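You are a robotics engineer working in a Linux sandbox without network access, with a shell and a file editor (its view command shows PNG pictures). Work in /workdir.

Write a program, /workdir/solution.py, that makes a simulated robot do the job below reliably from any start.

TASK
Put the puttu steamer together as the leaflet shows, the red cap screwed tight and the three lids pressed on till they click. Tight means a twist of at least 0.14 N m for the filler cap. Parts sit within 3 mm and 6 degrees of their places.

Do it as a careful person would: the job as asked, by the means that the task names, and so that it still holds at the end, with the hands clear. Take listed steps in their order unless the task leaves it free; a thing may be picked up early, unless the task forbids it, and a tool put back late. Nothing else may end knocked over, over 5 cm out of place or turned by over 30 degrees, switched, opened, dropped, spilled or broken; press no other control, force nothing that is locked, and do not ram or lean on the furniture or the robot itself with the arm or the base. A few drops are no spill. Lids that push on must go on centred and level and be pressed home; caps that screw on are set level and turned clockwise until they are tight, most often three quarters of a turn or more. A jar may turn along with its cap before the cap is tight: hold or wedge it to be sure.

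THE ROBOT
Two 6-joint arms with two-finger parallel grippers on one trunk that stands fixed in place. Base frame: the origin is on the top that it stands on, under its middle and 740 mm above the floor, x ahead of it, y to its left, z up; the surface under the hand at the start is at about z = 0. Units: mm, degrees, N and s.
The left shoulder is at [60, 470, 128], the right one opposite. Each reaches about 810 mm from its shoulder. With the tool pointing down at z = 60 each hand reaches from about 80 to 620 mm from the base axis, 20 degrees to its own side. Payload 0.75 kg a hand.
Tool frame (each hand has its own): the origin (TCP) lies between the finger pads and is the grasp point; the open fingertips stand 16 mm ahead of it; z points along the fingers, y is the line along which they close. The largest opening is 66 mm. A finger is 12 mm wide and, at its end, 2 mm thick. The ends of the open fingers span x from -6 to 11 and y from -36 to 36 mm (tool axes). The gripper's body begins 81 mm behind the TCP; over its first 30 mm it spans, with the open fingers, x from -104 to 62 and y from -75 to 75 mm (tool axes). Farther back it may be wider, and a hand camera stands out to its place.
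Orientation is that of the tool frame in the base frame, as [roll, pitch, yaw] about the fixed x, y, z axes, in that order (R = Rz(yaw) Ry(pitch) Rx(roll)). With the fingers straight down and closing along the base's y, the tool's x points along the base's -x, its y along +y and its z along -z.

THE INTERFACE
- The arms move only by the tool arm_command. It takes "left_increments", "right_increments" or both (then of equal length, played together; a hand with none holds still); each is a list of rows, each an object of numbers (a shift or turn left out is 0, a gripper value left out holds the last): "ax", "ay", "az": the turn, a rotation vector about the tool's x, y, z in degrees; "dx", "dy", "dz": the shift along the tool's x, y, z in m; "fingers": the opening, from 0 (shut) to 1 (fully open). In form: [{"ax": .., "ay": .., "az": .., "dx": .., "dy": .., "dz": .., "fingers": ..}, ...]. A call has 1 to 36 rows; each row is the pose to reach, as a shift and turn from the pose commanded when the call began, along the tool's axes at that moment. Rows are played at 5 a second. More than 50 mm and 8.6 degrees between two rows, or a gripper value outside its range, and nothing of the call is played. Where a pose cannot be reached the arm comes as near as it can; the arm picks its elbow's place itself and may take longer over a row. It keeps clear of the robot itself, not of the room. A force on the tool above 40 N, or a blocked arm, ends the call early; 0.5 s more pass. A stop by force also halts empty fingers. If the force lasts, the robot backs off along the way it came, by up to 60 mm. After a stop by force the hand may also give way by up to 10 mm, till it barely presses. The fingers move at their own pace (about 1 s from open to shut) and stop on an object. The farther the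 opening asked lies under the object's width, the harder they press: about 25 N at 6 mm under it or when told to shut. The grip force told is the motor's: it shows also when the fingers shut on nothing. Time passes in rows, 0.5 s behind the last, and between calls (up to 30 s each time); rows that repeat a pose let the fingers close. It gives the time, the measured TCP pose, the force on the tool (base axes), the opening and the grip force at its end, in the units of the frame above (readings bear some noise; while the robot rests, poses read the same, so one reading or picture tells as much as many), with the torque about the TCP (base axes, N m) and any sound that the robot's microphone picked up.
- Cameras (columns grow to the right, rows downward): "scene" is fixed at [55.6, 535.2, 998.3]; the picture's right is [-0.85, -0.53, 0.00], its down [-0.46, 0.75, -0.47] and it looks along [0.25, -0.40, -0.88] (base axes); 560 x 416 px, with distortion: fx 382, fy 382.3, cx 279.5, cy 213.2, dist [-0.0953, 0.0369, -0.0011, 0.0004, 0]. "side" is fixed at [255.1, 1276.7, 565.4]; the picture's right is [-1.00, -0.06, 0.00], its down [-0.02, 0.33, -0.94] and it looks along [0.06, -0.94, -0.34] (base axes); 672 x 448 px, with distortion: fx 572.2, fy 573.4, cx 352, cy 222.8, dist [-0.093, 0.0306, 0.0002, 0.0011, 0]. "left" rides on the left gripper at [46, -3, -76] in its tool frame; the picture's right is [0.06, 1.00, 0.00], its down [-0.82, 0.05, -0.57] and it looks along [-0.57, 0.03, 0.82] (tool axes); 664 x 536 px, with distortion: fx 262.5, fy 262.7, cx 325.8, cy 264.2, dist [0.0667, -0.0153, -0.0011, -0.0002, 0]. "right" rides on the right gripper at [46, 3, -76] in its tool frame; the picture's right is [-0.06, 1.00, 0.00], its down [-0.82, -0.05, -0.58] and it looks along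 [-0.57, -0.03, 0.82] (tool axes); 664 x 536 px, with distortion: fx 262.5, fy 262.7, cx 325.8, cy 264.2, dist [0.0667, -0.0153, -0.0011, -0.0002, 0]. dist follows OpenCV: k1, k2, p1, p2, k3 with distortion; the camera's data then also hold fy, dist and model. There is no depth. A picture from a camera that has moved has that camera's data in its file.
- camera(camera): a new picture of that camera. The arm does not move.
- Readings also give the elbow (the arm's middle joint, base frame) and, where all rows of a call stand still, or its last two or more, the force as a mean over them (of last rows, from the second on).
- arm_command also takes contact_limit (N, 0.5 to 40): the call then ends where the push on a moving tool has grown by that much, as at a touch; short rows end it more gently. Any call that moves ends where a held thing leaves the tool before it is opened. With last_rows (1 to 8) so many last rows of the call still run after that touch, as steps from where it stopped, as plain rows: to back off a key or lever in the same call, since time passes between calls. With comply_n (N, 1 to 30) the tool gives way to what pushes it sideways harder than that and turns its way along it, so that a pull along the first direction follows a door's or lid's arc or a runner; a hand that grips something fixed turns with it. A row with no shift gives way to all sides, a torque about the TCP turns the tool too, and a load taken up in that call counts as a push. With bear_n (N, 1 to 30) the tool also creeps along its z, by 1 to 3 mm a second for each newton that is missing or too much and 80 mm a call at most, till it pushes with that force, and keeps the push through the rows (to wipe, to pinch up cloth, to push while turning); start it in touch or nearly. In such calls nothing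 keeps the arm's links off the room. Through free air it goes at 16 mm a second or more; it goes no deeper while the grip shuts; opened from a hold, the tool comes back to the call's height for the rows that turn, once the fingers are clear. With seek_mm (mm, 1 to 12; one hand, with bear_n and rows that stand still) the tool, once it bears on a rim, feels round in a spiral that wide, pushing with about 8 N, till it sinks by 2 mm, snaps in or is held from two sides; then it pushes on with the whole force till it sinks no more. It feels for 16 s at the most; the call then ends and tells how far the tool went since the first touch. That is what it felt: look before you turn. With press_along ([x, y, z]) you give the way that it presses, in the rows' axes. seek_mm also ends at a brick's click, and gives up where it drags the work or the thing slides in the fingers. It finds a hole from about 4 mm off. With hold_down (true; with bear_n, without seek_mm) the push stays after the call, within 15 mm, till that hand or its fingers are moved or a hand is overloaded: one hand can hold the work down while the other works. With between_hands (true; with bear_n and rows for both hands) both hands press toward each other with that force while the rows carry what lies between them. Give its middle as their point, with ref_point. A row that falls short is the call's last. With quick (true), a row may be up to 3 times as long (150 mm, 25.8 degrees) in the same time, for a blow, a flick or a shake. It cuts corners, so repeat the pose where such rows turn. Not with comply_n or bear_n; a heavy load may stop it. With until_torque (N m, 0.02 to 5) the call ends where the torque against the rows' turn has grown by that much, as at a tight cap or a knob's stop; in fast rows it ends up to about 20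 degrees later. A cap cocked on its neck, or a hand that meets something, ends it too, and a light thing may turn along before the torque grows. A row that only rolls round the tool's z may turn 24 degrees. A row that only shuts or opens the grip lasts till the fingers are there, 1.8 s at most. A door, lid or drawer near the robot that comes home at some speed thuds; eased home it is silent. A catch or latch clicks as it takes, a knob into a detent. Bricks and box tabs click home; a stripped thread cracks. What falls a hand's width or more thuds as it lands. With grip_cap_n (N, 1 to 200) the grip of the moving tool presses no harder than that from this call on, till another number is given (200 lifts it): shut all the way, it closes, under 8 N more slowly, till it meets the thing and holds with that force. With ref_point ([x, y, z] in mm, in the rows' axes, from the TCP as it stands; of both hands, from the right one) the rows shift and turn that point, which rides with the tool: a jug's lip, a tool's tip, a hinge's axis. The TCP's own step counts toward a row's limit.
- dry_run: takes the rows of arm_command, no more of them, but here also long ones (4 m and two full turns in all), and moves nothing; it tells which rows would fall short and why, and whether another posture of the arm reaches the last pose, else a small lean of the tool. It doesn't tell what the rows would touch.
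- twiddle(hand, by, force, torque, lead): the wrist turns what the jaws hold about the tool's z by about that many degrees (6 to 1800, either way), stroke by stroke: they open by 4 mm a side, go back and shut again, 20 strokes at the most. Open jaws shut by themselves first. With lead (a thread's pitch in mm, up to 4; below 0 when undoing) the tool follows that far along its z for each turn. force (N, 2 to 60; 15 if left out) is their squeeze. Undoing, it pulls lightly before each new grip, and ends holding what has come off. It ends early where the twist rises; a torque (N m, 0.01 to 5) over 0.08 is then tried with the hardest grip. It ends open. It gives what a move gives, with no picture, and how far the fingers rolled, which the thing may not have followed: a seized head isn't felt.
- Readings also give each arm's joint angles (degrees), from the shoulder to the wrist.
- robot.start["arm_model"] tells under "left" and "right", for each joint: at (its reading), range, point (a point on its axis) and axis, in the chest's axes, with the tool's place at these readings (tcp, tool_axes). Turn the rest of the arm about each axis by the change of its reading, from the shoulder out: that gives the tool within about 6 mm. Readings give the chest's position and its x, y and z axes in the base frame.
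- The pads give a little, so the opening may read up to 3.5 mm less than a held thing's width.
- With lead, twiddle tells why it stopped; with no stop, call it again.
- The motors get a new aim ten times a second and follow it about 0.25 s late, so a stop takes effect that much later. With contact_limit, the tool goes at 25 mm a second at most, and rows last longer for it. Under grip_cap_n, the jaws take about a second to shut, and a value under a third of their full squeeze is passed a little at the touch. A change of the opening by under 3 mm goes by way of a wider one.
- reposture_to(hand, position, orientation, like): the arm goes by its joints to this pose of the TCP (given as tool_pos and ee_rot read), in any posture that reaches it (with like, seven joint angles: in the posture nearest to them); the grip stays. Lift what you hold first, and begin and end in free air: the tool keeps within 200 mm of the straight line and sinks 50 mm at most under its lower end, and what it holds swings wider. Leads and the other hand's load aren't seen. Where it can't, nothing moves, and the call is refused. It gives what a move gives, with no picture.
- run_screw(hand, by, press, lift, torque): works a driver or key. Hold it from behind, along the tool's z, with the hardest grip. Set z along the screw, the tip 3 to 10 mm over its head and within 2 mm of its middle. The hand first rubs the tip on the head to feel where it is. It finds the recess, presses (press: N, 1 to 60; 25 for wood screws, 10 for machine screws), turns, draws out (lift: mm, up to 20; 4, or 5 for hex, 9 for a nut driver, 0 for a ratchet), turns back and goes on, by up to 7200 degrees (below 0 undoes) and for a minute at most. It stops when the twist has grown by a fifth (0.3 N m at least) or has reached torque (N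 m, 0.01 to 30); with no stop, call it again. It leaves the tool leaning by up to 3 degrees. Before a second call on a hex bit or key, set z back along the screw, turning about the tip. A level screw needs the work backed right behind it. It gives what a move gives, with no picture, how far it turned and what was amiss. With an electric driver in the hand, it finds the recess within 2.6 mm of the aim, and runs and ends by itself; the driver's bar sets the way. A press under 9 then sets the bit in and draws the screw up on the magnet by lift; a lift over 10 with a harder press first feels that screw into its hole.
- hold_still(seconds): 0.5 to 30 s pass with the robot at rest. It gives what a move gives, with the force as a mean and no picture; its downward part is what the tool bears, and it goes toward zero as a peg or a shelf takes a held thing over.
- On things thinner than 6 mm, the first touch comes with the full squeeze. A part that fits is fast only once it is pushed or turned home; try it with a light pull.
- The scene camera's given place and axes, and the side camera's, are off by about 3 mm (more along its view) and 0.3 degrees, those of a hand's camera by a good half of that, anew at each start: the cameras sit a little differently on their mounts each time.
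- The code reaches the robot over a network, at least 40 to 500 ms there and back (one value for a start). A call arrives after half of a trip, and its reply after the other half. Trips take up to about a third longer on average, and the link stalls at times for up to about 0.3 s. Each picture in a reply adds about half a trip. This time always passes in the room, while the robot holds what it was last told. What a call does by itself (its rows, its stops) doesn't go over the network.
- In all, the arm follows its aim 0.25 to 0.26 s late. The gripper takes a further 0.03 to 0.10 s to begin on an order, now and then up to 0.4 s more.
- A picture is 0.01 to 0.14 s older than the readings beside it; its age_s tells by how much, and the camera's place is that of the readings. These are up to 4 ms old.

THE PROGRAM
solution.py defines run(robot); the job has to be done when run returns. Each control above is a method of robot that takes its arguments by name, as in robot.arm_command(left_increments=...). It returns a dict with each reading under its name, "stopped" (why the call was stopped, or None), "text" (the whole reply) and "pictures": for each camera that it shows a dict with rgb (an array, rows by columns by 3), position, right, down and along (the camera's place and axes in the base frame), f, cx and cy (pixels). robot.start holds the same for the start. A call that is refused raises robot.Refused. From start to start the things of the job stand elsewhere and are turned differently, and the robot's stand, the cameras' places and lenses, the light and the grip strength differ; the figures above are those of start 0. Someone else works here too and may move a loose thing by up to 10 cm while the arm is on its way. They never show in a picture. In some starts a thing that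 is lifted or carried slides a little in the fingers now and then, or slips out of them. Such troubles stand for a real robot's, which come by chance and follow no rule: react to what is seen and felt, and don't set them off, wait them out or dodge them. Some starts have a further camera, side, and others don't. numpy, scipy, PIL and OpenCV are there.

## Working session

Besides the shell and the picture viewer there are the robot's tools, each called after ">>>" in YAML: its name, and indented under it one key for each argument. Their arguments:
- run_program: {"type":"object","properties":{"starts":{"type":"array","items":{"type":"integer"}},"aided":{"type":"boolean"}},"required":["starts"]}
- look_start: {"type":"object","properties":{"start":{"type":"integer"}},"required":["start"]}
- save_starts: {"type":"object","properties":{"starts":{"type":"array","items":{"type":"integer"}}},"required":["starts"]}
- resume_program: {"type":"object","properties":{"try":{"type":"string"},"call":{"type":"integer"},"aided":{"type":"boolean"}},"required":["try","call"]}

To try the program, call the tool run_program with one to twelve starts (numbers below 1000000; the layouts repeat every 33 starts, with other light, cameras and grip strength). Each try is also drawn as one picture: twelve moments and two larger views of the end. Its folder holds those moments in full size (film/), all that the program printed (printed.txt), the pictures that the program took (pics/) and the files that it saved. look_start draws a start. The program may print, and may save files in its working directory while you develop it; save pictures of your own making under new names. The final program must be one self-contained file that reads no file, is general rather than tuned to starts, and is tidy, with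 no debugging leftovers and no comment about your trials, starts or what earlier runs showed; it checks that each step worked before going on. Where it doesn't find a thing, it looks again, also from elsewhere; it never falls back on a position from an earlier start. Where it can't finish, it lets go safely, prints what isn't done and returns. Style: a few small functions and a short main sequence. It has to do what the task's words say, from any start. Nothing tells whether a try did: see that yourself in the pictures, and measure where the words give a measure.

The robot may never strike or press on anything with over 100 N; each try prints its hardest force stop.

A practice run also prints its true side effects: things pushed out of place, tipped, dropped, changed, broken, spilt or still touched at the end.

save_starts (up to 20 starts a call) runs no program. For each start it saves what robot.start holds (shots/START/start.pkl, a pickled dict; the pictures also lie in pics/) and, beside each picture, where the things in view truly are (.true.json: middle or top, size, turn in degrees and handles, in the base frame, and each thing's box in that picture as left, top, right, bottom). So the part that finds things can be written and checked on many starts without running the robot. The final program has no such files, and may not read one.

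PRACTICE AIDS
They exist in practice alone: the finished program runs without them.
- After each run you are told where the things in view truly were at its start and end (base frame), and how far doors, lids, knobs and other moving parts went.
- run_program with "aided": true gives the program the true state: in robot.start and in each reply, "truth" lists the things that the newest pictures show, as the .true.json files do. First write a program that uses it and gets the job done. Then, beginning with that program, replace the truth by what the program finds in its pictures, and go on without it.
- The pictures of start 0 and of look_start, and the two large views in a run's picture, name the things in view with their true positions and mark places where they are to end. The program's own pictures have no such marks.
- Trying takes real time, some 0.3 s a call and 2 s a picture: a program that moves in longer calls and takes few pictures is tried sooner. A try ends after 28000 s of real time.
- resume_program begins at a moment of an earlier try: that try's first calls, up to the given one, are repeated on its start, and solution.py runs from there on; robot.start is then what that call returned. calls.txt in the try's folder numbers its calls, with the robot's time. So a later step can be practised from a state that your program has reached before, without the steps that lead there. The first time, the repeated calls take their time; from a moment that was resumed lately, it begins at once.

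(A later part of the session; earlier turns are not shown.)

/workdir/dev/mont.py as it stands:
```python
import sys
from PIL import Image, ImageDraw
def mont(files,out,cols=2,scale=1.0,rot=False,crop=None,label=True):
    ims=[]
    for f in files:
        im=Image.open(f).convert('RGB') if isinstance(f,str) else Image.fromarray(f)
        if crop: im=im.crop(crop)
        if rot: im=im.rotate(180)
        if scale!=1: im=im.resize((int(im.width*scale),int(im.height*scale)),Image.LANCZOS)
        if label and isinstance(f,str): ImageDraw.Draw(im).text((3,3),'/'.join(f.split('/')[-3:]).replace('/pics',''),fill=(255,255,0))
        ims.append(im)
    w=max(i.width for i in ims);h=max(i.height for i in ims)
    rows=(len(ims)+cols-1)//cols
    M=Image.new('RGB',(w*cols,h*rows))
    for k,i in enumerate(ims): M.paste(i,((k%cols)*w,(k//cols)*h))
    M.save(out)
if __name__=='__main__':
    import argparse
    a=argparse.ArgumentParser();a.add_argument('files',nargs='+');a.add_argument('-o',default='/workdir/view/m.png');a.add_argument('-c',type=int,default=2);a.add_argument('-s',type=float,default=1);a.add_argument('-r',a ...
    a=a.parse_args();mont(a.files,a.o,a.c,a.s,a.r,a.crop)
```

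```bash
cd /workdir; cat src/e_plan.py src/f_skills.py; cat dev/e5.py dev/harness.py
```

```text
# ---------------------------------------------------------------- choosing grips

@dataclass
class Handling:
    """How a kind of part is held and fitted. Heights are those of its foot, in the frame of what it goes onto."""
    holds: tuple        # height on its axis, its width there, how far ahead of the TCP that lies, least and greatest lean
    entry: float        # where it first touches
    seat: float         # where it belongs
    drops: tuple        # heights above its seat from which it may be let go
    room: float         # how far the fingers open to let it go there
    lying: tuple = ()   # height of its middle and its tilt when it lies on its side


HANDLING = {CAP: Handling(((13, 30, 9, 0, 30),), 94, 85, (0,), 8),
            TUBE: Handling(((100, 50.5, 4, 0, 60), (80, 50.5, 4, 0, 70), (62, 50.5, 4, 40, 130)), 100, 82.5, (0,), 22, (28, 92 * DEG)),
            SIEVE: Handling(((82, 11.5, 10, 0, 50), (42, 3, 10, 50, 140)), 125, 17.5, (20, 30, 40, 50, 60), 6, (13, 100 * DEG)),
            COIR: Handling(((24, 60, 6, 0, 60),), 125, 36, (0, 15, 30, 45, 60, 70), 22),
            LID: Handling(((24, 17, 10, 0, 60),), 125, 113, (0,), 22)}
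SPINS = turn('z', np.arange(0, 360, 10) * DEG)
PAD_MIDDLE = 2.5
HOVER, LIFT = 20., 45.
ROOM_TO_TAKE = 22.
EXTRA_MOVE = 3.


@dataclass(eq=False)
class Grip:
    """A way to hold a part: the tool's pose in the part's frame, and the part's width between the fingers."""
    shape: Shape
    tool: np.ndarray
    width: float

    @property
    def lean(self):
        return np.arctan2(-self.tool[2, 0], -self.tool[2, 2])

    @cached_property
    def standoff(self):
        """How far the hand draws back to be clear of the part."""
        return 45 - part_spheres(Part(self.shape, inv(self.tool)))[:, 2].min()

    def opening(self, room):
        return min(self.width + room, FULL_OPENING)


@dataclass(eq=False)
class Seat:
    """Where a part belongs: on a base, over a point of it."""
    shape: Shape
    base: Part
    at: tuple = (0, 0)
    part: Part = None

    def pose(self, height):
        return self.base.pose @ shift(*self.at, height)


def grips(shape):
    return [Grip(shape, shift(z=height) @ leaning(0, side * lean * DEG) @ shift(-PAD_MIDDLE, 0, -reach), width)
            for height, width, reach, least, most in HANDLING[shape].holds
            for lean in range(least, most + 1, 10) for side in (1, -1) if lean or side > 0]


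def strain(bench, arm, grip, poses, rise, room, skip=()):
    """How awkward it is to take or leave a part at poses, with a way up by rise; infinite where it cannot be done."""
    tools, wide = poses @ grip.tool, grip.opening(room)
    steps = [(tools, wide), (tools @ shift(z=-grip.standoff / 2), wide), (tools @ shift(z=-grip.standoff), wide),
             (shift(z=rise / 2) @ tools, grip.width), (shift(z=rise) @ tools, grip.width)]
    postures = [arm.solve(tools) for tools, _ in steps]
    cost = (1 + tools[..., 2, 2]) * 2
    for q in postures:
        slack = np.minimum(q - JOINT_LOW, JOINT_HIGH - q) / (np.array([20, 12, 30, 40, 25, 25]) * DEG)
        awkward = (np.maximum(1 - slack, 0) ** 2).sum(-1) * 2 + (q[..., 3] / 1.5) ** 2 + (q[..., 5] / 4) ** 2
        cost += np.where((slack > .25).all(-1) & (np.abs(q - postures[0]) < 1).all(-1), awkward, np.inf) / len(steps)
    for q, (_, opening) in zip(postures, steps):
        possible = np.isfinite(cost)
        if possible.any():
            gaps = bench.gaps(arm, q[possible], hand_spheres(opening), skip)
            tight = np.maximum(1 - gaps / 14, 0) ** 2
            cost[possible] += np.where((gaps > 1).all(-1), tight[:, :56].mean(-1) * 3 + tight[:, 56:].max(-1) * 2, np.inf)
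    return cost


def taking(bench, arm, grip, part, poses):
    """The strain of taking the part from poses on the table, or of setting it down there, for each spin."""
    return strain(bench, arm, grip, poses[..., None, :, :] @ SPINS, LIFT, ROOM_TO_TAKE, [part])


def fitting(bench, arm, grip, seat, skip=()):
    """The strain of fitting a part into its seat, for each height of letting go and each spin."""
    handling = HANDLING[seat.shape]
    drops = np.array(handling.drops)[:, None]
    poses, rise = seat.pose(handling.seat + drops) @ SPINS, handling.entry + HOVER - handling.seat - drops
    slant = (grip.lean / (.25 if seat.shape is CAP else .6)) ** 2 * (1 if grip.lean > 0 else 3)
    return strain(bench, arm, grip, poses, rise, handling.room, skip) + (drops / 40) ** 2 + slant


def resting_places(bench, part):
    """Poses at free, flat spots where the part could be set down for another grip."""
    handling, shape = HANDLING[part.shape], part.shape
    lies = handling.lying and part.pose[2, 2] < .5
    spots = bench.ground(GRID[80:210:7, 100:434:7].reshape(-1, 3))
    room = bench.distances(spots + 90 * UP, [part])
    for other in bench.parts:
        if other is not part:
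            room = np.minimum(room, distance_to(other, spots + 15 * UP))
    room = np.where(np.abs(bench.on_board(spots)) > shape.radius + 12, room, 0)
    wish = np.minimum(room, 85) - np.abs(spots[:, 1]) / 15 - np.abs(spots[:, 0] - 280) / 15
    poses = []
    for _ in range(8):
        best = np.where(room > shape.radius + 22, wish, -np.inf).argmax()
        if room[best] <= shape.radius + 22:
            break
        poses.append(shift(*spots[best]))
        for yaw in np.arange(0, 360, 30) * DEG if lies else ():
            pose = shift(*spots[best] + handling.lying[0] * UP) @ turn('z', yaw) @ turn('y', handling.lying[1]) @ shift(z=-shape.height / 2)
            axis = apply(pose, np.outer([0, .5, 1], UP * shape.height))
            flat = bench.on_board(axis) * np.sign(bench.on_board(spots[best])) > 12
            if flat.all() and (bench.distances(axis * [1, 1, 0] + 50 * UP, [part]) > 35).all():
                poses.append(pose)
        room[norm(spots - spots[best], axis=1) < 80] = 0
    return np.array(poses).reshape(-1, 4, 4)


def plan(bench, part, seat, staged):
    """The easiest way of a part to a seat: its cost, the first arm and grip, and where that grip sets it down, if not there."""
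    options = list(itertools.product(bench.arms, grips(part.shape)))
    take = np.array([taking(bench, arm, grip, part, part.pose).min() for arm, grip in options])
    finish = np.array([fitting(bench, arm, grip, seat, [part]).min() for arm, grip in options])
    ways = [(cost, *option, None) for cost, option in zip(take + finish, options)]
    if staged:
        rests = resting_places(bench, part)
        rest = np.array([taking(bench, arm, grip, part, rests).min(-1) for arm, grip in options])
        onward = (rest + finish[:, None]).min(0) + EXTRA_MOVE
        onward = np.minimum(onward, (rest + (rest + onward).min(1, initial=np.inf)[:, None]).min(0) + EXTRA_MOVE)
        ways += [(take[i] + rest[i, k] + onward[k], *options[i], rests[k]) for i, k in np.ndindex(rest.shape)]
    return min(ways, key=lambda way: way[0])
# ---------------------------------------------------------------- taking and setting down

def close_on(bench, arm, part, grip):
    """Shuts the fingers on a part, which is then the arm's held part."""
    arm.fingers(0)
    dbg('shut', arm.opening, arm.reply[arm.side + '_finger_force'], arm.force)
    if not grip.width - 4.5 < arm.opening < grip.width + 2:
        raise Trouble(f'the {part.shape.name} was missed')
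    pose = inv(arm.tool) @ part.pose
    centred = twist(np.r_[0, 0, 0, np.cross(pose[:3, 2], unit(pose[:3, 2] * [1, 0, 1]))]) @ pose
    arm.gripped = shift(y=-centred[1, 3]) @ centred
    arm.held = Part(part.shape, arm.gripped)
    bench.parts.remove(part)


def pick(bench, arm, part, grip):
    """Takes a part from the table and lifts it."""
    spin = SPINS[taking(bench, arm, grip, part, part.pose).argmin()]

    def tool(back=0.):
        return part.pose @ spin @ grip.tool @ shift(z=-back)

    bench.travel(arm, arm.solve(tool(grip.standoff)), FULL_OPENING)
    views = [bench.look(arm)]
    if not bench.locate(part, views, 7):
        raise Trouble(f'the {part.shape.name} is not where it was')
    arm.glide(tool(grip.standoff - 25))
    bench.locate(part, views + [bench.look(arm)], 2)
    arm.glide(tool(12), 10, grip.opening(ROOM_TO_TAKE))
    arm.glide(tool(), 4, push=0)
    dbg('at grip', untwist(inv(tool()) @ arm.tool))
    close_on(bench, arm, part, grip)
    arm.glide(shift(z=LIFT) @ arm.tool, 12)
    bench.look(arm)


def let_go(bench, arm, grip, room, fall=0.):
    """Opens the fingers and draws the hand back; gives the part."""
    arm.press(0)
    part = Part(grip.shape, arm.tool @ arm.held.pose @ shift(z=-fall))
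    way = arm.tool
    arm.fingers(grip.opening(room))
    dbg('opened', untwist(inv(way) @ arm.tool), arm.force)
    arm.held = None
    bench.parts.append(part)
    arm.glide(way @ shift(z=-grip.standoff), 9)
    arm.fingers(FULL_OPENING)
    return part


def set_down(bench, arm, grip, pose):
    """Sets the held part down on the table."""
    grip = Grip(grip.shape, inv(arm.held.pose), grip.width)
    spin = SPINS[taking(bench, arm, grip, None, pose).argmin()]
    bench.travel(arm, arm.solve(shift(z=LIFT) @ pose @ spin @ grip.tool))
    bench.look(arm)
    tool = pose @ spin @ inv(arm.held.pose)
    arm.glide(shift(z=8) @ tool, 12)
    arm.glide(shift(z=-4) @ tool, 3, push=0)
    dbg('set down', untwist(inv(tool) @ arm.tool), arm.force)
    part = let_go(bench, arm, grip, ROOM_TO_TAKE)
    bench.locate(part, [bench.look(arm)], 7)


def vantage(bench, arm, seat, hover):
    """A tool pose near hover from which the camera sees the seat best."""
    angles = np.arange(24) * 15 * DEG
    rim = apply(seat.pose(HANDLING[seat.shape].entry + 1), seat.shape.radius * .8 * np.c_[np.cos(angles), np.sin(angles), 0 * angles])
    side, spheres = hover[:3, 1], np.r_[hand_spheres(arm.opening), part_spheres(arm.held)]
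    steps = [back * np.cross(UP, side) + across * side + up * UP for back in (-20, 0, 30, 60) for across in (-65, -35, 35, 65) for up in (5, 40)]

    def merit(step):
        tool = shift(*step) @ hover
        posture = arm.solve(tool)
        if not within_limits(posture) or bench.gaps(arm, posture[None], spheres).min() < 8:
            return -np.inf
        return arm.view.imagined(tool).shows(rim, bench.parts).mean() - norm(step) / 300

    return shift(*max(steps, key=merit)) @ hover


def line_up(bench, arm, grip, seat):
    """Brings the held part close over its seat; gives the height to let it go from and the tool pose for a height."""
    handling = HANDLING[seat.shape]
    cost = fitting(bench, arm, Grip(grip.shape, inv(arm.held.pose), grip.width), seat)
    drop, spin = np.unravel_index(cost.argmin(), cost.shape)
    dbg('fitting', cost.min(), handling.drops[drop], spin)

    def tool(height):
        return seat.pose(height) @ SPINS[spin] @ inv(arm.held.pose)

    bench.travel(arm, arm.solve(vantage(bench, arm, seat, tool(handling.entry + HOVER))))
    views = [bench.look(arm)]
    if not bench.locate(seat.base, views, 7):
        raise Trouble(f'the {seat.base.shape.name} is not where it was')
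    bench.travel(arm, arm.solve(tool(handling.entry + HOVER)))
    bench.locate(seat.base, views + [bench.look(arm)], 2)
    return handling.drops[drop], tool


def offset(arm, seat):
    """Where the held part's foot is, as seen from the seat."""
    return untwist(inv(seat.pose(0)) @ arm.tool @ arm.held.pose)[:3]


def enter(bench, arm, seat, tool):
    """Lowers the held part over the edge of its base, trying again where it catches."""
    handling = HANDLING[seat.shape]
    for attempt in range(5):
        aside = shift(*rng.normal(size=2) * .4 * attempt)
        for height in (9, 5.5, 3):
            arm.glide(aside @ tool(handling.entry + height), 4)
            dbg('over', offset(arm, seat), arm.force)
            if height < 9 and norm(offset(arm, seat)[:2]) < .7:
                break
        arm.glide(aside @ tool(handling.entry - 11), 3, push=0)
        dbg('entered', offset(arm, seat), arm.force)
        bench.look(arm)
        if offset(arm, seat)[2] < handling.entry - 4:
            return
        arm.glide(shift(z=14) @ arm.tool, 6)
        bench.locate(seat.base, [bench.look(arm)], 1)
    raise Trouble(f'the {seat.shape.name} does not go on')


def insert(bench, arm, grip, seat):
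    """Lowers the held part onto or into its base and leaves it there."""
    handling, clicks = HANDLING[seat.shape], arm.clicks
    drop, tool = line_up(bench, arm, grip, seat)
    enter(bench, arm, seat, tool)
    if seat.shape is LID:
        for push in (10, 16, 24):
            if arm.clicks == clicks:
                arm.press(push)
                dbg('pressed', offset(arm, seat), arm.force)
    else:
        arm.glide(tool(handling.seat + (drop or -3)), 8, push=0)
    dbg('down', offset(arm, seat), arm.force)
    seat.part = let_go(bench, arm, grip, handling.room, drop)
    bench.locate(seat.part, [bench.look(arm)], 2, 3)
    dbg('result', untwist(inv(seat.pose(0)) @ seat.part.pose)[:3], seat.part.tilt / DEG)


def arc(bench, arm, axis, step, opening):
    """Postures that turn the tool step by step about an axis, as far as the arm can go."""
    postures = arm.solve(axis @ turn('z', np.arange(1, 330 * DEG / abs(step)) * step) @ inv(axis) @ arm.tool)
    free = within_limits(postures, 6 * DEG) & (np.abs(np.diff(postures, axis=0, prepend=[arm.joints])) < 3 * abs(step)).all(1)
    postures = postures[:np.argmin(np.r_[free, False])]
    return postures[:np.argmin(np.r_[bench.gaps(arm, postures, hand_spheres(opening)).min(1, initial=9) > 0, False])]


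def screw(bench, arm, grip, seat):
    """Sets the held cap on the neck and turns it until it is tight."""
    _, tool = line_up(bench, arm, grip, seat)
    enter(bench, arm, seat, tool)
    for _ in range(8):
        start = arm.tool
        way = arc(bench, arm, start @ arm.held.pose, -5 * DEG, grip.width)
        stopped = arm.follow(way, push=6, until_torque=.1)
        dbg('turned', len(way), untwist(inv(start) @ arm.tool), offset(arm, seat), arm.force, arm.torque * 100)
        if stopped:
            for _ in range(16):
                arm.send([arm.held.pose @ turn('z', -1 * DEG) @ inv(arm.held.pose)] * 2)
                dbg('step', untwist(inv(start) @ arm.tool), arm.force, arm.torque * 100, [(t['yaw']) for t in arm.reply.get('truth', []) if t['name'] in ('filler cap', 'puttu steamer')])
                if arm.torque[2] > .5:
                    break
            break
        arm.press(0)
        arm.fingers(grip.opening(8))
        cap = Part(CAP, seat.pose(86.5))
        arm.held = None
        arm.glide(shift(z=25) @ arm.tool, 9)
        arm.follow(arc(bench, arm, cap.pose, 8 * DEG, arm.opening)[:-1])
        bench.parts.append(cap)
        bench.locate(cap, [bench.look(arm)], 1.5)
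        tools = cap.pose @ turn('z', np.arange(360) * DEG) @ grip.tool
        goal = tools[np.einsum('nij,ij->n', tools[:, :3, :3], arm.tool[:3, :3]).argmax()]
        arm.glide(shift(z=14) @ goal, 6)
        arm.glide(goal, 4)
        dbg('at grip', untwist(inv(goal) @ arm.tool))
        close_on(bench, arm, cap, grip)
    seat.part = let_go(bench, arm, grip, 8)
    bench.locate(seat.part, [bench.look(arm)], 2, 3)
    dbg('result', untwist(inv(seat.pose(0)) @ seat.part.pose)[:3])


def fill(bench, seat, loose):
    """Brings the handiest of the loose parts into a seat, or a step nearer to it."""
    ways = [(*plan(bench, part, seat, False), part) for part in loose]
    if min(way[0] for way in ways) > 2 * EXTRA_MOVE:
        ways = [(*plan(bench, part, seat, True), part) for part in loose]
    cost, arm, grip, rest, part = min(ways, key=lambda way: way[0])
    dbg('==', seat.shape.name, part.middle, arm.side, grip.lean / DEG, grip.tool[2, 3], cost, rest is not None)
    if not np.isfinite(cost):
        raise Trouble(f'no {seat.shape.name} can be brought to its place')
    pick(bench, arm, part, grip)
    if rest is not None:
        set_down(bench, arm, grip, rest)
    else:
        (screw if seat.shape is CAP else insert)(bench, arm, grip, seat)
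KIND={'puttu steamer':POT,'puttu tube':TUBE,'stemmed sieve':SIEVE,'coir grip':COIR,'filler cap':CAP,'vented lid':LID}
def truth_parts(robot,bench,views):
    T={}
    for n,k,r in robot.log:
        if n!='note':
            for t in r.get('truth') or []: T[(t['name'],tuple(np.round(np.array(t['centre'])/8)))]=t
    T=list(T.values());B=bench.boards
    tb=np.array(sorted([t['centre'][:2] for t in T if 'board' in t['name']],key=lambda c:c[1]));mb=B[np.argsort(B[:,1])][:,:2]
    a=np.arctan2(*(mb[1]-mb[0])[::-1])-np.arctan2(*(tb[1]-tb[0])[::-1])
    F=shift(*mb.mean(0))@turn('z',a)@shift(*-tb.mean(0));out=[]
    for t in T[::-1]:
        if t['name'] not in KIND: continue
        s=KIND[t['name']];c=F@shift(*t['centre'])
        if any(norm(p.middle-c[:3,3])<15 for p in out) or sum(p.shape is s for p in out)>=(1 if s in(POT,CAP) else 3): continue
        p=Part(s,c@turn('z',t['yaw']*DEG)@shift(z=-s.height/2))
        if t['tilt']>3:
            W=sorted(views,key=lambda v:norm(v.pose[:2,3]-c[:2,3]))[:5]
            cands=[fit(Part(s,c@turn('z',y*DEG)@turn('y',t['tilt']*DEG)@shift(z=-s.height/2)),W,shift(*c[:3,3]),np.array([3,3,1,2*DEG,2*DEG,12*DEG])) for y in range(0,360,30)]
            p,sc=max(cands,key=lambda x:x[1]);dbg('tilted',p,sc)
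        out.append(p)
    return out
def experiment(robot):
    bench=Bench(robot)
    for a in bench.arms: a.swing(PARK,66)
    views=[v for a in bench.arms for v in bench.survey(a)]
    bench.boards=calibrate(bench.arms,views);bench.measure_room(views)
    bench.parts=truth_parts(robot,bench,views)
    del views
    pot=[p for p in bench.parts if p.shape is POT][0];done=[]
    for shape in (CAP,TUBE,SIEVE,COIR,LID):
        seats=[Seat(CAP,pot)] if shape is CAP else [Seat(TUBE,pot,n) for n in NOZZLES] if shape is TUBE else [Seat(shape,t) for t in done if t.shape is TUBE]
        side=bench.arms[0 if shape in(TUBE,COIR) else 1]
        for seat in sorted(seats,key=lambda s:-norm(s.pose(0)[:3,3]-side.base)):
            for hop in range(4):
                loose=[p for p in bench.parts if p.shape is shape and p not in done]
                if seat.part or not loose: break
                fill(bench,seat,loose)
            if seat.part: done.append(seat.part)
    for a in bench.arms: bench.travel(a,PARK)

# ================= dev harness =================
import pickle as _pk, time as _tm, traceback as _tb, os as _os
_REC=None
class Rec:
    def __init__(s, robot): s._r=robot; s.start=robot.start; s.Refused=robot.Refused; s.log=[('start',{},robot.start)]; s.truth={}; s.n=0; s.clock=0; s.fits=[]; s._t(robot.start)
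    def _t(s,r):
        if r.get('truth'): s.last_truth=r['truth']
        s.clock=r.get('clock',s.clock)
    def __getattr__(s,name):
        def call(**k):
            s.n+=1
            r=getattr(s._r,name)(**k); s._t(r)
            s.log.append((name,k,dict(r,pictures={c:dict(p,rgb=None) for c,p in r.get('pictures',{}).items()})))
            if r.get('stopped') or 'out of reach' in r.get('text','') or 'heard' in r.get('text',''): dbg('EVENT',r['text'])
            return r
        return call
    def note(s,*a): s.log.append(('note',{},a))
    def save(s):
        _pk.dump(s.log,open('log.pkl','wb')); _pk.dump(s.fits,open('fits.pkl','wb'))
_View_init=View.__init__
def _vi(s,*a): _View_init(s,*a); s.call=_REC.n
View.__init__=_vi
def dbg(*a):
    out=[]
    for x in a:
        if isinstance(x,View): out.append('v%d'%x.call)
        elif isinstance(x,Part): out.append('%s@%s t%.0f'%(x.shape.name,x.middle.round(1),np.arccos(min(1,x.pose[2,2]))/DEG))
        elif isinstance(x,np.ndarray) and x.shape==(6,): out.append(str((x/[1,1,1,DEG,DEG,DEG]).round(1)))
        elif isinstance(x,np.ndarray): out.append(str(x.round(1)))
        elif isinstance(x,float): out.append('%.2f'%x)
        elif isinstance(x,str) and '\n' in x: out.append(' | '.join(l for l in x.split('\n') if not l.startswith(('left_','right_','chest','clock','head','right joints','left joints')))[:300])
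        else: out.append(str(x))
    if len(a)>2 and isinstance(a[1],View) and isinstance(a[2],Part):
        v=a[1]; _REC.fits.append(dict(kind=a[0],call=v.call,shape=a[2].shape.name,pose=a[2].pose.copy(),score=a[3],side=v.arm.side,errors=v.arm.errors.copy(),carried=[(p.shape.name,p.pose.copy()) for p in v.carried],
            others=[(p.shape.name,p.pose.copy()) for p in _BENCH[0].parts] if _BENCH else []))
    with open('dbg.txt','a') as f: f.write('%d %.0fs '%(_REC.n,_REC.clock)+' '.join(out)+'\n')
_BENCH=[]
_Bench_init=Bench.__init__
def _bi(s,*a): _Bench_init(s,*a); _BENCH[:]=[s]
Bench.__init__=_bi
np.set_printoptions(precision=2,suppress=True,linewidth=200)
def run(robot):
    global _REC
    rec=_REC=Rec(robot)
    try: experiment(rec)
    except BaseException: print(_tb.format_exc()[-1200:]); dbg(_tb.format_exc())
    finally: rec.save(); import resource; dbg('CPU',_tm.process_time(),'MB',resource.getrusage(0).ru_maxrss//1024)
```

```bash
cd /workdir; grep -v ' held \| locate ' runs/011_start1/dbg.txt | cut -c1-220 | head -70; tail -1 runs/011_start1/dbg.txt
```

```text
44 98s == cap [ 218.5 -318.4   22. ] right 0.00 22.00 0.38 False
50 111s at grip [-0.2  0.4  0.7  0.4  0.4 -0.2]
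51 113s shut 28.40 32.80 [1.7 0.1 1.5]
53 115s fitting 0.12 0 9
60 127s over [ -1.7   0.1 102.6] [-0.8  1.   2.4]
61 128s over [-0.1 -0.2 98.3] [3.4 4.2 1.8]
62 131s entered [-0.2  0.6 84.8] [2.3 4.5 9.9]
64 142s turned 29 [  5.8  -1.9   1.2  -0.7   0.2 145.2] [ 0.1  0.1 84.5] [ 1.2  1.9 10.7] [-6. -5. 10.]
72 161s at grip [ 1.  -0.5 -7.4  0.4  0.7 -0.4]
73 162s shut 28.80 33.20 [0.6 3.5 6.6]
75 180s turned 63 [  0.5   1.6   1.9   0.8  -0.4 -45.1] [ 0.3 -0.2 83. ] [2.4 4.5 8.6] [10. 10. 13.]
83 199s at grip [-0.2 -0.2  1.7  0.1  0.1 -0.1]
84 200s shut 28.60 33.20 [1.2 1.7 5.2]
86 219s turned 63 [  0.7   1.7   2.    0.5  -0.3 -44.8] [ 0.3  0.1 82.6] [4.3 5.1 9. ] [16. 12. 12.]
94 238s at grip [-0.1 -0.3 -1.7 -0.   0.4 -0.1]
95 239s shut 28.80 32.90 [-1.7 -2.4  1. ]
97 255s EVENT stopped in row 30 (right hand): the torque grew by the amount asked; the commanded pose is now the measured one
97 255s turned 63 [  0.9   2.7   2.    0.4  -0.3 -54. ] [ 1.   0.2 81. ] [0.6 0.8 1.2] [-12.  -4. -34.]
98 256s step [  0.9   2.7   1.9   0.4  -0.3 -54. ] [0.4 1.2 0.8] [-12.  -6.  -7.] [-93.0, -3.0]
99 257s step [  0.9   2.7   1.9   0.4  -0.3 -53.8] [ 1.1  1.  -0.4] [-4. -3. 31.] [-93.0, -3.0]
100 258s step [  1.    2.6   1.9   0.5  -0.2 -52.9] [ 0.3  0.4 -0.1] [-4. -7. 27.] [-93.0, -4.0]
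101 259s step [  1.2   2.4   2.    0.5  -0.2 -51.6] [3.3 4.4 3.5] [-6.  0. 28.] [-94.0, -4.0]
102 260s step [  1.3   2.3   2.    0.4  -0.1 -50.8] [4.2 3.6 1.3] [-7.  5. 28.] [-94.0, -4.0]
103 261s step [  1.4   1.9   2.1   0.4  -0.1 -49.5] [3.7 3.8 3.1] [-12.   1.  25.] [-94.0, -4.0]
104 262s step [  1.1   2.    2.1   0.4  -0.1 -48.8] [-1.  -0.9 -2.8] [ 15. -28.  24.] [-94.0, -4.0]
105 263s step [  1.    1.9   2.1   0.4  -0.1 -47.6] [4.7 4.8 2.9] [-14.   3.  25.] [-94.0, -4.0]
106 264s step [  1.1   1.7   2.1   0.4  -0.  -46.7] [3.6 4.4 2.4] [-6.  6. 30.] [-94.0, -5.0]
107 265s step [  1.2   1.7   2.1   0.4  -0.  -46. ] [5.2 4.7 3.6] [-6.  7. 27.] [-94.0, -5.0]
108 266s step [  0.8   1.8   2.1   0.4  -0.2 -44.8] [-0.7 -2.2 -1.7] [ 12. -31.  29.] [-95.0, -5.0]
109 267s step [  0.9   1.7   2.1   0.3  -0.1 -43.7] [4.7 5.  2.5] [-10.   9.  35.] [-95.0, -6.0]
110 268s step [  1.1   1.5   2.1   0.3   0.  -42.9] [3.9 3.6 1.8] [-7.  9. 36.] [-96.0, -6.0]
111 269s step [  0.7   1.4   1.9   0.3  -0.1 -41.7] [ 2.1  0.3 -1.2] [  9. -22.  27.] [-97.0, -8.0]
112 270s step [  0.6   1.2   1.9   0.1  -0.1 -40.7] [5.2 3.8 2.5] [-9. 11. 37.] [-98.0, -8.0]
113 271s step [  0.7   1.1   1.9   0.1  -0.1 -40.1] [4.2 5.4 2.6] [-13.  14.  40.] [-98.0, -9.0]
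115 274s opened [ 0.2 -0.1  0.5 -0.   0.1  0.6] [3.  5.1 0.7]
118 278s result [ 1.3 -0.6 79.8]
118 278s == tube [449.3 107.6  75. ] right 40.00 66.67 2.45 False
125 298s at grip [ 0.2  0.8 -0.2 -0.1  0.1 -0.6]
126 299s shut 50.20 32.60 [-4.3 -6.7 -0.2]
128 301s fitting 1.81 0 32
135 313s over [  1.5   4.7 110.2] [ 0.8 -0.5  1.8]
136 315s over [ -0.2   1.8 106.2] [1.3 0.7 2.4]
137 317s over [ -0.3  -0.6 102. ] [ 0.1 -1.6  1. ]
138 319s entered [ 0.3 -0.1 87.7] [-0.3  0.5  1.4]
140 321s down [ 0.   0.5 81.9] [-0.2 -0.5  4.5]
142 324s opened [ 0.  -0.1  0.1  0.  -0.  -0.1] [0.7 0.1 3.3]
145 329s result [ 0.8  0.5 81.7] 0.95
145 329s == tube [470.8 286.4  75. ] left 40.00 84.67 2.73 False
152 346s at grip [ 1.2 -0.9  1.6  0.4  0.2 -0.1]
153 348s shut 49.60 32.80 [-5.3  0.8  0.8]
155 350s fitting 1.87 0 15
162 364s over [  2.7   2.1 107.2] [ 4.8 -9.3  1.5]
163 365s over [ 0.9  0.5 98. ] [  7.3 -14.8   0.7]
164 367s over [  0.2   0.6 101.8] [  7.  -16.9   2.4]
165 369s entered [-0.3 -0.7 88.9] [  6.1 -13.5   1.1]
167 372s down [-0.2 -0.  83. ] [ 3.8 -7.8  2.7]
169 375s opened [ 0.4 -0.8 -0.   0.3  0.1 -0.2] [ 2.4 -2.7 -0.6]
172 379s result [ 0.1 -1.3 81.8] 0.86
172 379s == tube [369.  195.3  75. ] left 20.00 84.61 0.70 False
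179 393s at grip [ 1.6  0.6  1.  -0.1  0.3  0.2]
180 395s shut 50.00 32.70 [ 1.7 -0.8  7.3]
182 397s fitting 0.56 0 35
189 409s over [  0.1   0.6 103.9] [  6.9 -11.4   2.7]
190 410s over [-1.4 -0.7 99.2] [  7.4 -13.3   2.5]
191 412s over [-1.8 -1.6 97.9] [ 3.  -5.3 -0.5]
192 414s entered [-1.7 -1.1 90.1] [  5.4 -10.6   2.1]
194 416s down [-0.2 -0.5 84. ] [ 1.7 -1.9  3.3]
196 419s opened [ 0.1  0.1  0.1 -0.  -0.   0.3] [ 5.  -9.   3.2]
199 424s result [-0.6 -1.3 84.1] 0.22
199 424s == sieve [ 483.7 -528.7   56. ] right 20.00 92.25 1.67 False
437 836s CPU 44.17 MB 179
```

```bash
cd /workdir; cut -c1-260 runs/011_start0/dbg.txt | tail -48
```

```text
62 138s over [ 0.3  0.8 94.9] [-1.1 -1.6  1.1]
63 140s entered [-0.5 -0.3 85. ] [ 0.9  2.  11.3]
64 140s SLID 0.76 0.90
64 140s held v64 cap@[321.7 -46.5  96.4] t3 0.90 [-0.4  0.  -0.4  0.3  3.3 -0. ]
65 151s turned 31 [  2.6  -0.5   2.   12.8  -1.2 153.6] [ 0.9  2.5 83.4] [-5.1 -8.5  7.9] [ 4.  1. 13.]
71 165s locate v71 cap@[319.7 -47.4  95.7] t0 0.79 [-1.6 -1.  -1.8  0.1  0.2  0. ]
73 170s at grip [ 0.4 -0.8 -0.5 -0.3  0.2 -0.1]
74 172s shut 29.00 24.60 [ 5.9  9.  -0.1]
76 190s turned 62 [ -1.3   2.7   1.4   0.5  -0.8 -49.9] [ 2.2  3.7 83.3] [3.7 3.8 6.4] [-13.  23.   9.]
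82 205s locate v82 cap@[317.6 -48.8  94.8] t0 0.72 [-3.7 -2.3 -2.6  0.1  0.1  0. ]
84 209s at grip [ 1.1  0.6 -4.8  0.2  0.4 -0.1]
85 211s shut 28.70 24.80 [-2.8 -3.9  1.7]
87 225s turned 63 [  0.2   2.2   1.9   0.7  -0.2 -44.9] [ 2.4  4.2 81.9] [0.4 1.2 8.5] [17. -2.  6.]
93 240s locate v93 cap@[317.9 -49.9  94.5] t0 0.70 [-3.4 -3.4 -3.   0.   0.2 -0. ]
95 244s at grip [0.9 1.  0.  0.1 0.2 0.1]
96 245s shut 28.70 24.80 [ 1.7  3.8 -0.1]
98 264s EVENT stopped in row 31 (right hand): the torque grew by the amount asked; the commanded pose is now the measured one
98 264s turned 62 [ -0.7   3.5   1.9   0.   -0.5 -53.6] [ 1.6  7.3 81.6] [-0.8  2.2  1.2] [ -6.  -2. -33.]
99 265s step [ -0.7   3.5   1.8   0.   -0.5 -53.5] [0.4 0.  0.5] [ 2.  3. 19.] [159.0, -175.0]
100 266s step [ -0.7   3.6   1.8  -0.1  -0.5 -53.5] [-2.2 -3.9  0. ] [  9. -31.  28.] [159.0, -175.0]
101 267s step [ -0.9   3.4   1.8   0.   -0.6 -52.3] [-1.5 -3.4 -0.2] [  8. -29.  30.] [158.0, -176.0]
102 268s step [ -0.5   3.1   1.9   0.1  -0.4 -51.2] [2.2 4.2 2.3] [-12.   7.  32.] [157.0, -177.0]
103 269s step [ -1.    3.4   1.9   0.   -0.6 -50.2] [-1.9 -3.  -0.7] [ 20. -15.  26.] [156.0, -177.0]
104 270s step [ -0.8   3.2   1.9   0.   -0.4 -49.3] [-1.9 -4.4 -0.3] [  5. -30.  28.] [155.0, -178.0]
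105 271s step [ -1.    3.2   1.9   0.   -0.6 -48.2] [-1.7 -3.1  0. ] [ -5. -30.  26.] [154.0, -179.0]
106 272s step [ -0.5   2.9   1.9   0.1  -0.4 -47. ] [2.6 3.  2.2] [-20.   0.  33.] [154.0, 180.0]
107 273s step [ -0.9   3.1   1.9   0.   -0.5 -46.2] [-0.4 -1.6  0.2] [20. -9. 31.] [153.0, 179.0]
108 274s step [ -1.    3.    1.9   0.1  -0.6 -45.4] [-1.2 -2.   0.3] [  8. -34.  29.] [152.0, 178.0]
109 275s step [ -0.7   3.1   1.9  -0.2  -0.5 -44.2] [1.5 3.1 1.7] [-3. 13. 30.] [151.0, 177.0]
110 276s step [ -0.9   3.    1.9  -0.1  -0.6 -43. ] [-2.4 -2.2 -1.1] [  3. -26.  31.] [150.0, 176.0]
111 278s step [ -1.    3.    1.9  -0.   -0.6 -42.4] [-1.9 -3.   0.3] [  1. -34.  27.] [150.0, 175.0]
112 279s step [ -0.9   2.9   1.9  -0.   -0.5 -41.3] [-1.2 -2.3  0.1] [  5. -34.  29.] [149.0, 174.0]
113 280s step [ -0.7   2.9   1.9  -0.2  -0.5 -40. ] [0.8 2.2 1.7] [ 3. 20. 32.] [148.0, 173.0]
114 281s step [ -0.8   2.9   1.9  -0.1  -0.5 -39.5] [-1.6 -0.9  0. ] [  3. -23.  34.] [147.0, 173.0]
116 284s opened [-0.1 -0.4 -0.1  0.2 -0.   0.6] [0.3 0.7 1.3]
119 288s locate v119 cap@[317.5 -53.4  90.8] t4 0.92 [-0.1 -0.9 -1.7  3.8 -1.5 -0. ]
119 288s result [ 1.4  7.1 79.9]
119 288s == tube [436.6 140.5  75. ] left 30.00 84.71 1.31 False
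122 300s locate v122 tube@[437.4 141.9  76.2] t1 0.78 [ 0.8  1.3  1.2  0.2  0.6 -0. ]
124 302s locate v124 tube@[437.4 141.9  76.4] t1 0.79 [-0.   0.   0.1 -0.1 -0.1  0. ]
126 308s at grip [-2.4  0.6 -0.7  0.2  0.   0.2]
127 309s shut 49.30 25.10 [0.4 0.2 0.7]
129 312s SLID 0.36 0.85
129 312s held v129 tube@[438.7 142.6 102.7] t1 0.85 [ 5.4  1.1 11.3 -0.7 -1.1  0.6]
129 312s fitting 1.04 0 1
130 315s EVENT heard: thud | stopped in row 9 (left hand): the held thing left the tool; the commanded pose is now the measured one
130 315s Traceback (most recent call last): |   File "solution.py", line 1120, in run |     try: experiment(rec) |          ~~~~~~~~~~^^^^^ |   File "solution.py", line 1159, in experiment |     fill(bench,seat,loose) |     ~~~~^^^^^^^^^^^^^^^^^^ |   File "sol
130 315s CPU 15.42 MB 293
```

```bash
cd /workdir; grep -H 'SLID\|thud\|left the' runs/01*/dbg.txt | cut -c1-200; ls runs/011_start1; cat runs/011_start1/printed.txt | tail -30 | cut -c1-600
```

```text
runs/011_start0/dbg.txt:64 140s SLID 0.76 0.90
runs/011_start0/dbg.txt:129 312s SLID 0.36 0.85
runs/011_start0/dbg.txt:130 315s EVENT heard: thud | stopped in row 9 (left hand): the held thing left the tool; the commanded pose is now the measured one
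runs/011_start2/dbg.txt:65 132s SLID 0.77 1.00
calls.txt
dbg.txt
film
film.png
fits.pkl
log.pkl
pics
printed.txt
solution.py
```

```bash
cd /workdir; cut -c1-220 runs/011_start2/dbg.txt | tail -62; cat dev/off.py; cat dev/tr.py dev/show.py
```

```text
229 480s held v229 sieve@[ 470.9 -116.4  102.5] t1 0.72 [-1.4 -0.6 -1.   0.1  0.4 -0. ]
229 480s fitting 4.06 40 35
232 486s held v232 sieve@[317.5  67.9 286.6] t1 0.74 [ 0.4  1.3  0.7  0.3 -0.2 -0.5]
232 486s locate v232 tube@[377.6 104.2 145.5] t1 0.79 [-1.1 -0.7 -1.1 -0.7 -0.1  0. ]
234 488s held v234 sieve@[373.8 106.6 271.9] t1 0.83 [-0.1 -0.  -0.1 -0.   0.2  0. ]
234 488s locate v234 tube@[377.6 104.3 145.4] t1 0.78 [ 0.1  0.1 -0.2  0.   0.1 -0. ]
235 490s over [ -1.2  -2.5 125.6] [ 7.7 15.1  5.4]
236 492s over [  0.2   1.5 130.1] [ 7.4 13.8  4.7]
237 493s over [ -0.5   0.9 128.7] [5.5 8.4 2.4]
238 496s entered [ -1.1  -0.5 114.6] [ 8.  12.9  4.8]
239 496s held v239 sieve@[378.2 106.2 241.4] t0 0.82 [ 1.  -0.1 -0.8 -0.  -0.7  0. ]
240 499s down [ 0.3 -0.4 56.6] [ 0.7  1.1 -2.4]
242 502s opened [ 0.3 -0.1  0.1  0.   0.1 -0.1] [-2.2 -4.2 -1.5]
245 507s locate v245 sieve@[376.8 103.6 143.6] t1 0.00 [ 0. -0.  0.  0. -0. -0.]
245 507s result [ 1.2 -0.2 16.8] 0.92
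245 507s == sieve [ 401.1 -216.9   56. ] right 50.00 90.34 5.21 False
248 516s locate v248 sieve@[ 401.3 -217.4   58.7] t2 0.78 [ 0.2 -0.5  2.7 -1.6 -1.   0. ]
250 518s locate v250 sieve@[ 401.3 -216.9   59.3] t2 0.73 [0.  0.5 0.6 0.  0.2 0. ]
252 521s at grip [ 1.7 -0.6  1.7  0.3 -0.2 -0.4]
253 522s shut 10.30 32.90 [ 3.3  5.6 -0.6]
255 525s held v255 sieve@[ 400.4 -217.3   97.7] t3 0.73 [ 1.5  0.6 -0.2 -0.2 -0.9  0.3]
255 525s fitting 3.94 40 23
258 532s held v258 sieve@[380.5  24.7 288.3] t0 0.76 [-1.  -0.  -0.5  0.1  0.9 -0.2]
258 532s locate v258 tube@[450.9  49.8 144.1] t1 0.71 [ 1.5  0.4 -1.7 -1.1 -0.3 -0. ]
260 534s held v260 sieve@[446.6  55.9 269.8] t1 0.77 [ 0.9 -0.2  1.1 -0.2 -0.5  0.3]
260 534s locate v260 tube@[451.1  49.9 143.8] t1 0.63 [ 0.1  0.1 -0.3 -0.1  0.3  0. ]
261 536s over [ -0.3   2.  136.8] [-1.3 -0.5 -0.9]
262 538s over [  1.    0.8 128.8] [-3.  -4.2 -2. ]
263 539s over [ -1.    1.9 128.4] [ 7.5 11.3  7.4]
264 542s entered [ -0.3   2.1 127.7] [3.  2.9 6.7]
265 542s held v265 sieve@[452.8  52.  254.4] t2 0.70 [-1.2 -0.  -0.6  0.1 -0.1 -0.1]
267 544s held v267 sieve@[452.3  50.8 266.5] t1 0.70 [ 0.   0.1  0.6  0.  -0.1 -0.1]
267 544s locate v267 tube@[451.1  49.9 143.8] t1 0.00 [ 0.  0. -0. -0.  0.  0.]
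268 546s over [ -1.    0.2 134.9] [-4.9 -6.1 -2.5]
269 547s over [ -1.7  -0.1 129.8] [5.  8.  3.8]
270 549s over [ -2.1   0.7 129.4] [ 6.7 10.7  6. ]
271 552s entered [ -1.5   0.3 128.4] [ 5.7  6.8 10.4]
272 552s held v272 sieve@[450.1  52.1 254.2] t2 0.74 [ 0.1  0.1 -0.7 -0.1 -0.5  0.1]
274 554s held v274 sieve@[448.6  49.9 264.9] t1 0.66 [-0.2  0.1  0.6  0.   0.1 -0. ]
274 554s locate v274 tube@[451.1  49.9 143.8] t1 0.00 [ 0.  0. -0. -0.  0.  0.]
275 556s over [ -0.6  -0.1 134.8] [ -8.1 -11.6  -7.6]
276 558s over [  0.1  -0.4 136.2] [ 0.5 -0.1  0.8]
277 561s entered [ -0.8   4.2 128.8] [0.  0.3 6.5]
278 561s held v278 sieve@[453.8  52.1 254.5] t2 0.75 [ 0.1 -0.2 -0.5 -0.  -0.1  0.1]
280 563s held v280 sieve@[455.5  52.4 264.3] t1 0.69 [-0.4  0.1  0.7  0.   0.1 -0. ]
280 563s locate v280 tube@[451.1  49.9 143.8] t1 0.00 [ 0.  0. -0. -0.  0.  0.]
281 565s over [ -1.2  -0.3 131.3] [ -7.8 -10.8  -6.3]
282 566s over [ -3.7   1.1 129.5] [ 7.4 11.3  7.3]
283 568s over [ -1.8   0.6 129.5] [ 7.7 10.   7.2]
284 570s entered [ -0.8   0.6 128.7] [ 5.4  8.7 10.7]
285 570s held v285 sieve@[450.7  52.  254.1] t2 0.74 [ 0.4 -0.1 -0.5 -0.4 -0.8  0.5]
287 572s held v287 sieve@[450.6  49.6 261.8] t1 0.66 [-0.5  0.   0.9  0.1 -0.8 -0.1]
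287 572s locate v287 tube@[451.1  49.9 143.8] t1 0.00 [ 0.  0. -0. -0.  0.  0.]
288 575s over [ -2.5   0.7 137.6] [ -8.  -11.5  -7.3]
289 576s over [ -3.5   0.2 130.9] [6.8 8.9 4.9]
290 578s over [ -4.8   0.9 129.2] [ 8.1 11.9  7.1]
291 581s entered [ -3.9   0.1 128.9] [ 6.7  9.6 10.6]
292 581s held v292 sieve@[449.2  53.6 254.6] t2 0.72 [ 0.   0.2 -0.4  0.1 -0.1 -0.1]
294 583s held v294 sieve@[449.4  54.1 269.8] t2 0.69 [-0.3 -0.1  1.2 -0.2 -1.   0.2]
294 583s locate v294 tube@[451.1  49.9 143.8] t1 0.00 [ 0.  0. -0. -0.  0.  0.]
294 583s Traceback (most recent call last): |   File "solution.py", line 1120, in run |     try: experiment(rec) |          ~~~~~~~~~~^^^^^ |   File "solution.py", line 1159, in experiment |     fill(bench,seat,loose) | 
294 583s CPU 40.18 MB 270
import pickle,sys,time
sys.path.insert(0,'/workdir/dev')
from lib import *
import lib
from mont import mont
np.set_printoptions(precision=2,suppress=True,linewidth=200)
class Fake:
    def __init__(s,start): s.start=start
def load(run):
    log=pickle.load(open('/workdir/runs/'+run+'/log.pkl','rb'))
    rb=Fake(log[0][2]);arms={s:Arm(rb,s) for s in('left','right')}
    views=[];note=None;T={}
    import glob,os
    files=sorted([f for f in glob.glob('/workdir/runs/'+run+'/pics/*.png') if not os.path.basename(f).startswith('000_')],key=lambda f:int(os.path.basename(f).split('_')[0]))
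    for f,(n,k,r) in zip(files,[e for e in log if e[0]=='camera']):
        p=r['pictures'][k['camera']];r['file']=f
        if p['rgb'] is None: p['rgb']=cv2.imread(f)[...,::-1].copy()
    for i,(n,k,r) in enumerate(log):
        if n=='note': note=r; continue
        if 'left_tool_pos' in r:
            for a in arms.values(): a.read(r)
        if n=='camera' and k['camera'] in arms:
            v=View(arms[k['camera']],r['pictures'][k['camera']]);v.note=note;v.i=i;v.truth=r.get('truth');views.append(v);note=None
        for t in r.get('truth') or []: T[(t['name'],tuple(t['centre']))]=t
    return log,list(arms.values()),views,list(T.values())
def dots(im,uv,col=(255,0,255),s=1,r=10):
    for u,v in np.reshape(uv,(-1,2)):
        if 0<=u<im.shape[1]/s and 0<=v<im.shape[0]/s: cv2.circle(im,(int(round(((u+.5)*s-.5)*16)),int(round(((v+.5)*s-.5)*16))),r,col,-1,cv2.LINE_AA,4)
KIND={'puttu steamer':POT,'puttu tube':TUBE,'stemmed sieve':SIEVE,'coir grip':COIR,'filler cap':CAP,'vented lid':LID}
def frame_from_boards(B,T):
    tb=sorted([t['centre'][:2] for t in T if 'board' in t['name']],key=lambda c:c[1]);mb=B[np.argsort(B[:,1])][:,:2]
    tb=np.array(tb)
    if len(tb)!=2: return np.eye(4)
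    a=np.arctan2(*(mb[1]-mb[0])[::-1])-np.arctan2(*(tb[1]-tb[0])[::-1])
    return shift(*mb.mean(0))@turn('z',a)@shift(*-tb.mean(0))
def true_parts(T,F=np.eye(4)):
    out=[]
    for t in T:
        if t['name'] in KIND:
            s=KIND[t['name']];p=Part(s,F@shift(*t['centre'])@turn('z',t['yaw']*DEG)@shift(z=-s.height/2));p.t=t;out.append(p)
    return out
def crop(view,parts,others=(),size=300,pad=12,centre=None,raw=False):
    P=[outline(p,view,[o for o in others if o is not p])[0] for p in parts];uv=view.project(np.concatenate(P))
    if len(uv)<5: return np.zeros((size,size,3),np.uint8)
    c=(uv.min(0)+uv.max(0))/2;h=np.ptp(uv,axis=0).max()/2+pad;s=size/2/h
    M=np.array([[s,0,size/2-s*c[0]],[0,s,size/2-s*c[1]]]);im=cv2.warpAffine(view.rgb,M,(size,size),flags=cv2.INTER_CUBIC)
    im=(255*(im/255.)**.75).astype(np.uint8)
    if not raw: dots(im,uv*s+M[:,2])
    return im
def calibrated(run):
    import os
    log,arms,views,T=load(run)
    V=[v for v in views if v.note and v.note[0]=='survey'] or views[:20]
    f='/workdir/runs/'+run+'/cal.pkl'
    if os.path.exists(f):
        E,B=pickle.load(open(f,'rb'))
        for a,e in zip(arms,E): a.errors=e
        for v in V: v.tints()
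    else:
        B=calibrate(arms,V[:20]);pickle.dump(([a.errors for a in arms],B),open(f,'wb'))
    for v in views: v.place()
    return log,arms,views,T,V,B
SHAPES={s.name:s for s in KIND.values()}
class Run:
    def __init__(s,name):
        import glob
        s.dir=(glob.glob('/workdir/runs/'+name) or glob.glob('/workdir/runs/'+name+'*'))[0]
        s.log=pickle.load(open(s.dir+'/log.pkl','rb'));s.fits=pickle.load(open(s.dir+'/fits.pkl','rb'))
        s.calls=[e for e in s.log if e[0]!='note'];rb=Fake(s.calls[0][2]);s.arms={k:Arm(rb,k) for k in('left','right')}
        for f in s.fits: s.arms[f['side']].errors=f['errors']
        import os
        files=sorted([f for f in glob.glob(s.dir+'/pics/*.png') if not os.path.basename(f).startswith('000_')],key=lambda f:int(os.path.basename(f).split('_')[0]))
        s.files=dict(zip([i for i,e in enumerate(s.calls) if e[0]=='camera'],files));s.cache={}
    def view(s,call):
        if call not in s.cache:
            n,k,r=s.calls[call];a=s.arms[k['camera']]
            a.read(next(e[2] for e in s.calls[call::-1] if 'left_tool_pos' in e[2]))
            p=dict(r['pictures'][k['camera']],rgb=cv2.imread(s.files[call])[...,::-1].copy())
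            v=View(a,p);v.call=call;v.truth=r.get('truth');s.cache[call]=v
        return s.cache[call]
    def item(s,f):
        v=copy.copy(s.view(f['call']));v.carried=[Part(SHAPES[n],p) for n,p in f['carried']] if f['kind']!='held' else []
        p=Part(SHAPES[f['shape']],f['pose'])
        o=[Part(SHAPES[n],q) for n,q in f['others']]
        return v,p,[q for q in o if norm(q.middle-p.middle)<220 and not(q.shape is p.shape and norm(q.middle-p.middle)<25)]
    def show(s,call,kind=None,size=330,raw=False):
        out=[]
        for f in s.fits:
            if f['call']==call and kind in(None,f['kind']):
                v,p,o=s.item(f);im=crop(v,[p],o,size,raw=raw);cv2.putText(im,'%d %s %.2f'%(call,f['kind'],f['score']),(3,14),0,.45,(255,255,0));out.append(im)
        return out
COL=[(220,0,0),(0,150,0),(0,0,220),(200,130,0),(150,0,150),(0,150,150),(90,90,90),(255,100,150)]
def plot(sets,title='',size=300,line=False):
    im=np.full((size,size,3),255,np.uint8);A=np.concatenate([np.c_[x,y] for x,y in sets]);A=A[np.isfinite(A).all(1)]
    lo,hi=np.percentile(A,.5,0),np.percentile(A,99.5,0);lo,hi=lo-.05*(hi-lo)-1e-9,hi+.05*(hi-lo)
    f=lambda p:np.int32(np.clip((np.nan_to_num(p)-lo)/(hi-lo)*[size,-size]+[0,size],-5,size+5))
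    o=f(np.zeros(2));cv2.line(im,(int(o[0]),0),(int(o[0]),size),(200,)*3);cv2.line(im,(0,int(o[1])),(size,int(o[1])),(200,)*3)
    for k,(x,y) in enumerate(sets):
        P=f(np.c_[x,y])
        if line: cv2.polylines(im,[P],False,COL[k%8])
        for p in P: cv2.circle(im,tuple(map(int,p)),1,COL[k%8],-1)
    cv2.putText(im,'%s x%.2f..%.2f'%(title,lo[0],hi[0]),(2,12),0,.4,(0,0,0));cv2.putText(im,'y%.2f..%.2f'%(lo[1],hi[1]),(2,26),0,.4,(0,0,0));cv2.rectangle(im,(0,0),(size-1,size-1),(0,0,0))
    return im
# tr.py run from to name...
from off import *
r=Run(sys.argv[1]);a,b=int(sys.argv[2]),int(sys.argv[3]);last=None
for i in range(a,min(b+1,len(r.calls))):
    n,k,x=r.calls[i]
    if n=='camera':
        print(i,'cam',[(t['name'].split()[-1],[int(c) for c in t['centre']],int(t['yaw']),t['tilt']) for t in x.get('truth') or [] if any(w in t['name'] for w in sys.argv[4:])])
    else:
        s='left' if 'left_increments' in k or k.get('hand')=='left' else 'right'
        print(i,n[:7],s[0],len(k.get(s+'_increments',[])),{q:w for q,w in k.items() if 'incr' not in q and q not in('press_along','hand')},x[s+'_tool_pos'],x[s+'_ee_rot'],x[s+'_opening'],x[s+'_ft_force'],x[s+'_ft_torque'])
# show.py run cols size item...   item: call[h|l|f][r]  (held/locate/full, r=raw)
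from off import *
import re
r=Run(sys.argv[1]);cols,size=int(sys.argv[2]),int(sys.argv[3]);ims=[]
for a in sys.argv[4:]:
    m=re.match(r'(\d+)([hlf]?)(r?)',a);c=int(m[1])
    if m[2]=='f':
        v=r.view(c);im=(255*(v.rgb/255.)**.8).astype(np.uint8)
        for f in r.fits:
            if f['call']==c and not m[3]:
                w,p,o=r.item(f);dots(im,v.project(outline(p,w,o)[0]),r=8)
        cv2.putText(im,str(c),(3,20),0,.7,(255,255,0),2);ims.append(cv2.resize(im,(size,size*536//664),interpolation=cv2.INTER_AREA))
    else: ims+=r.show(c,{'h':'held','l':'locate','':None}[m[2]],size,bool(m[3]))
mont(ims,'/workdir/view/a.png',cols)
```

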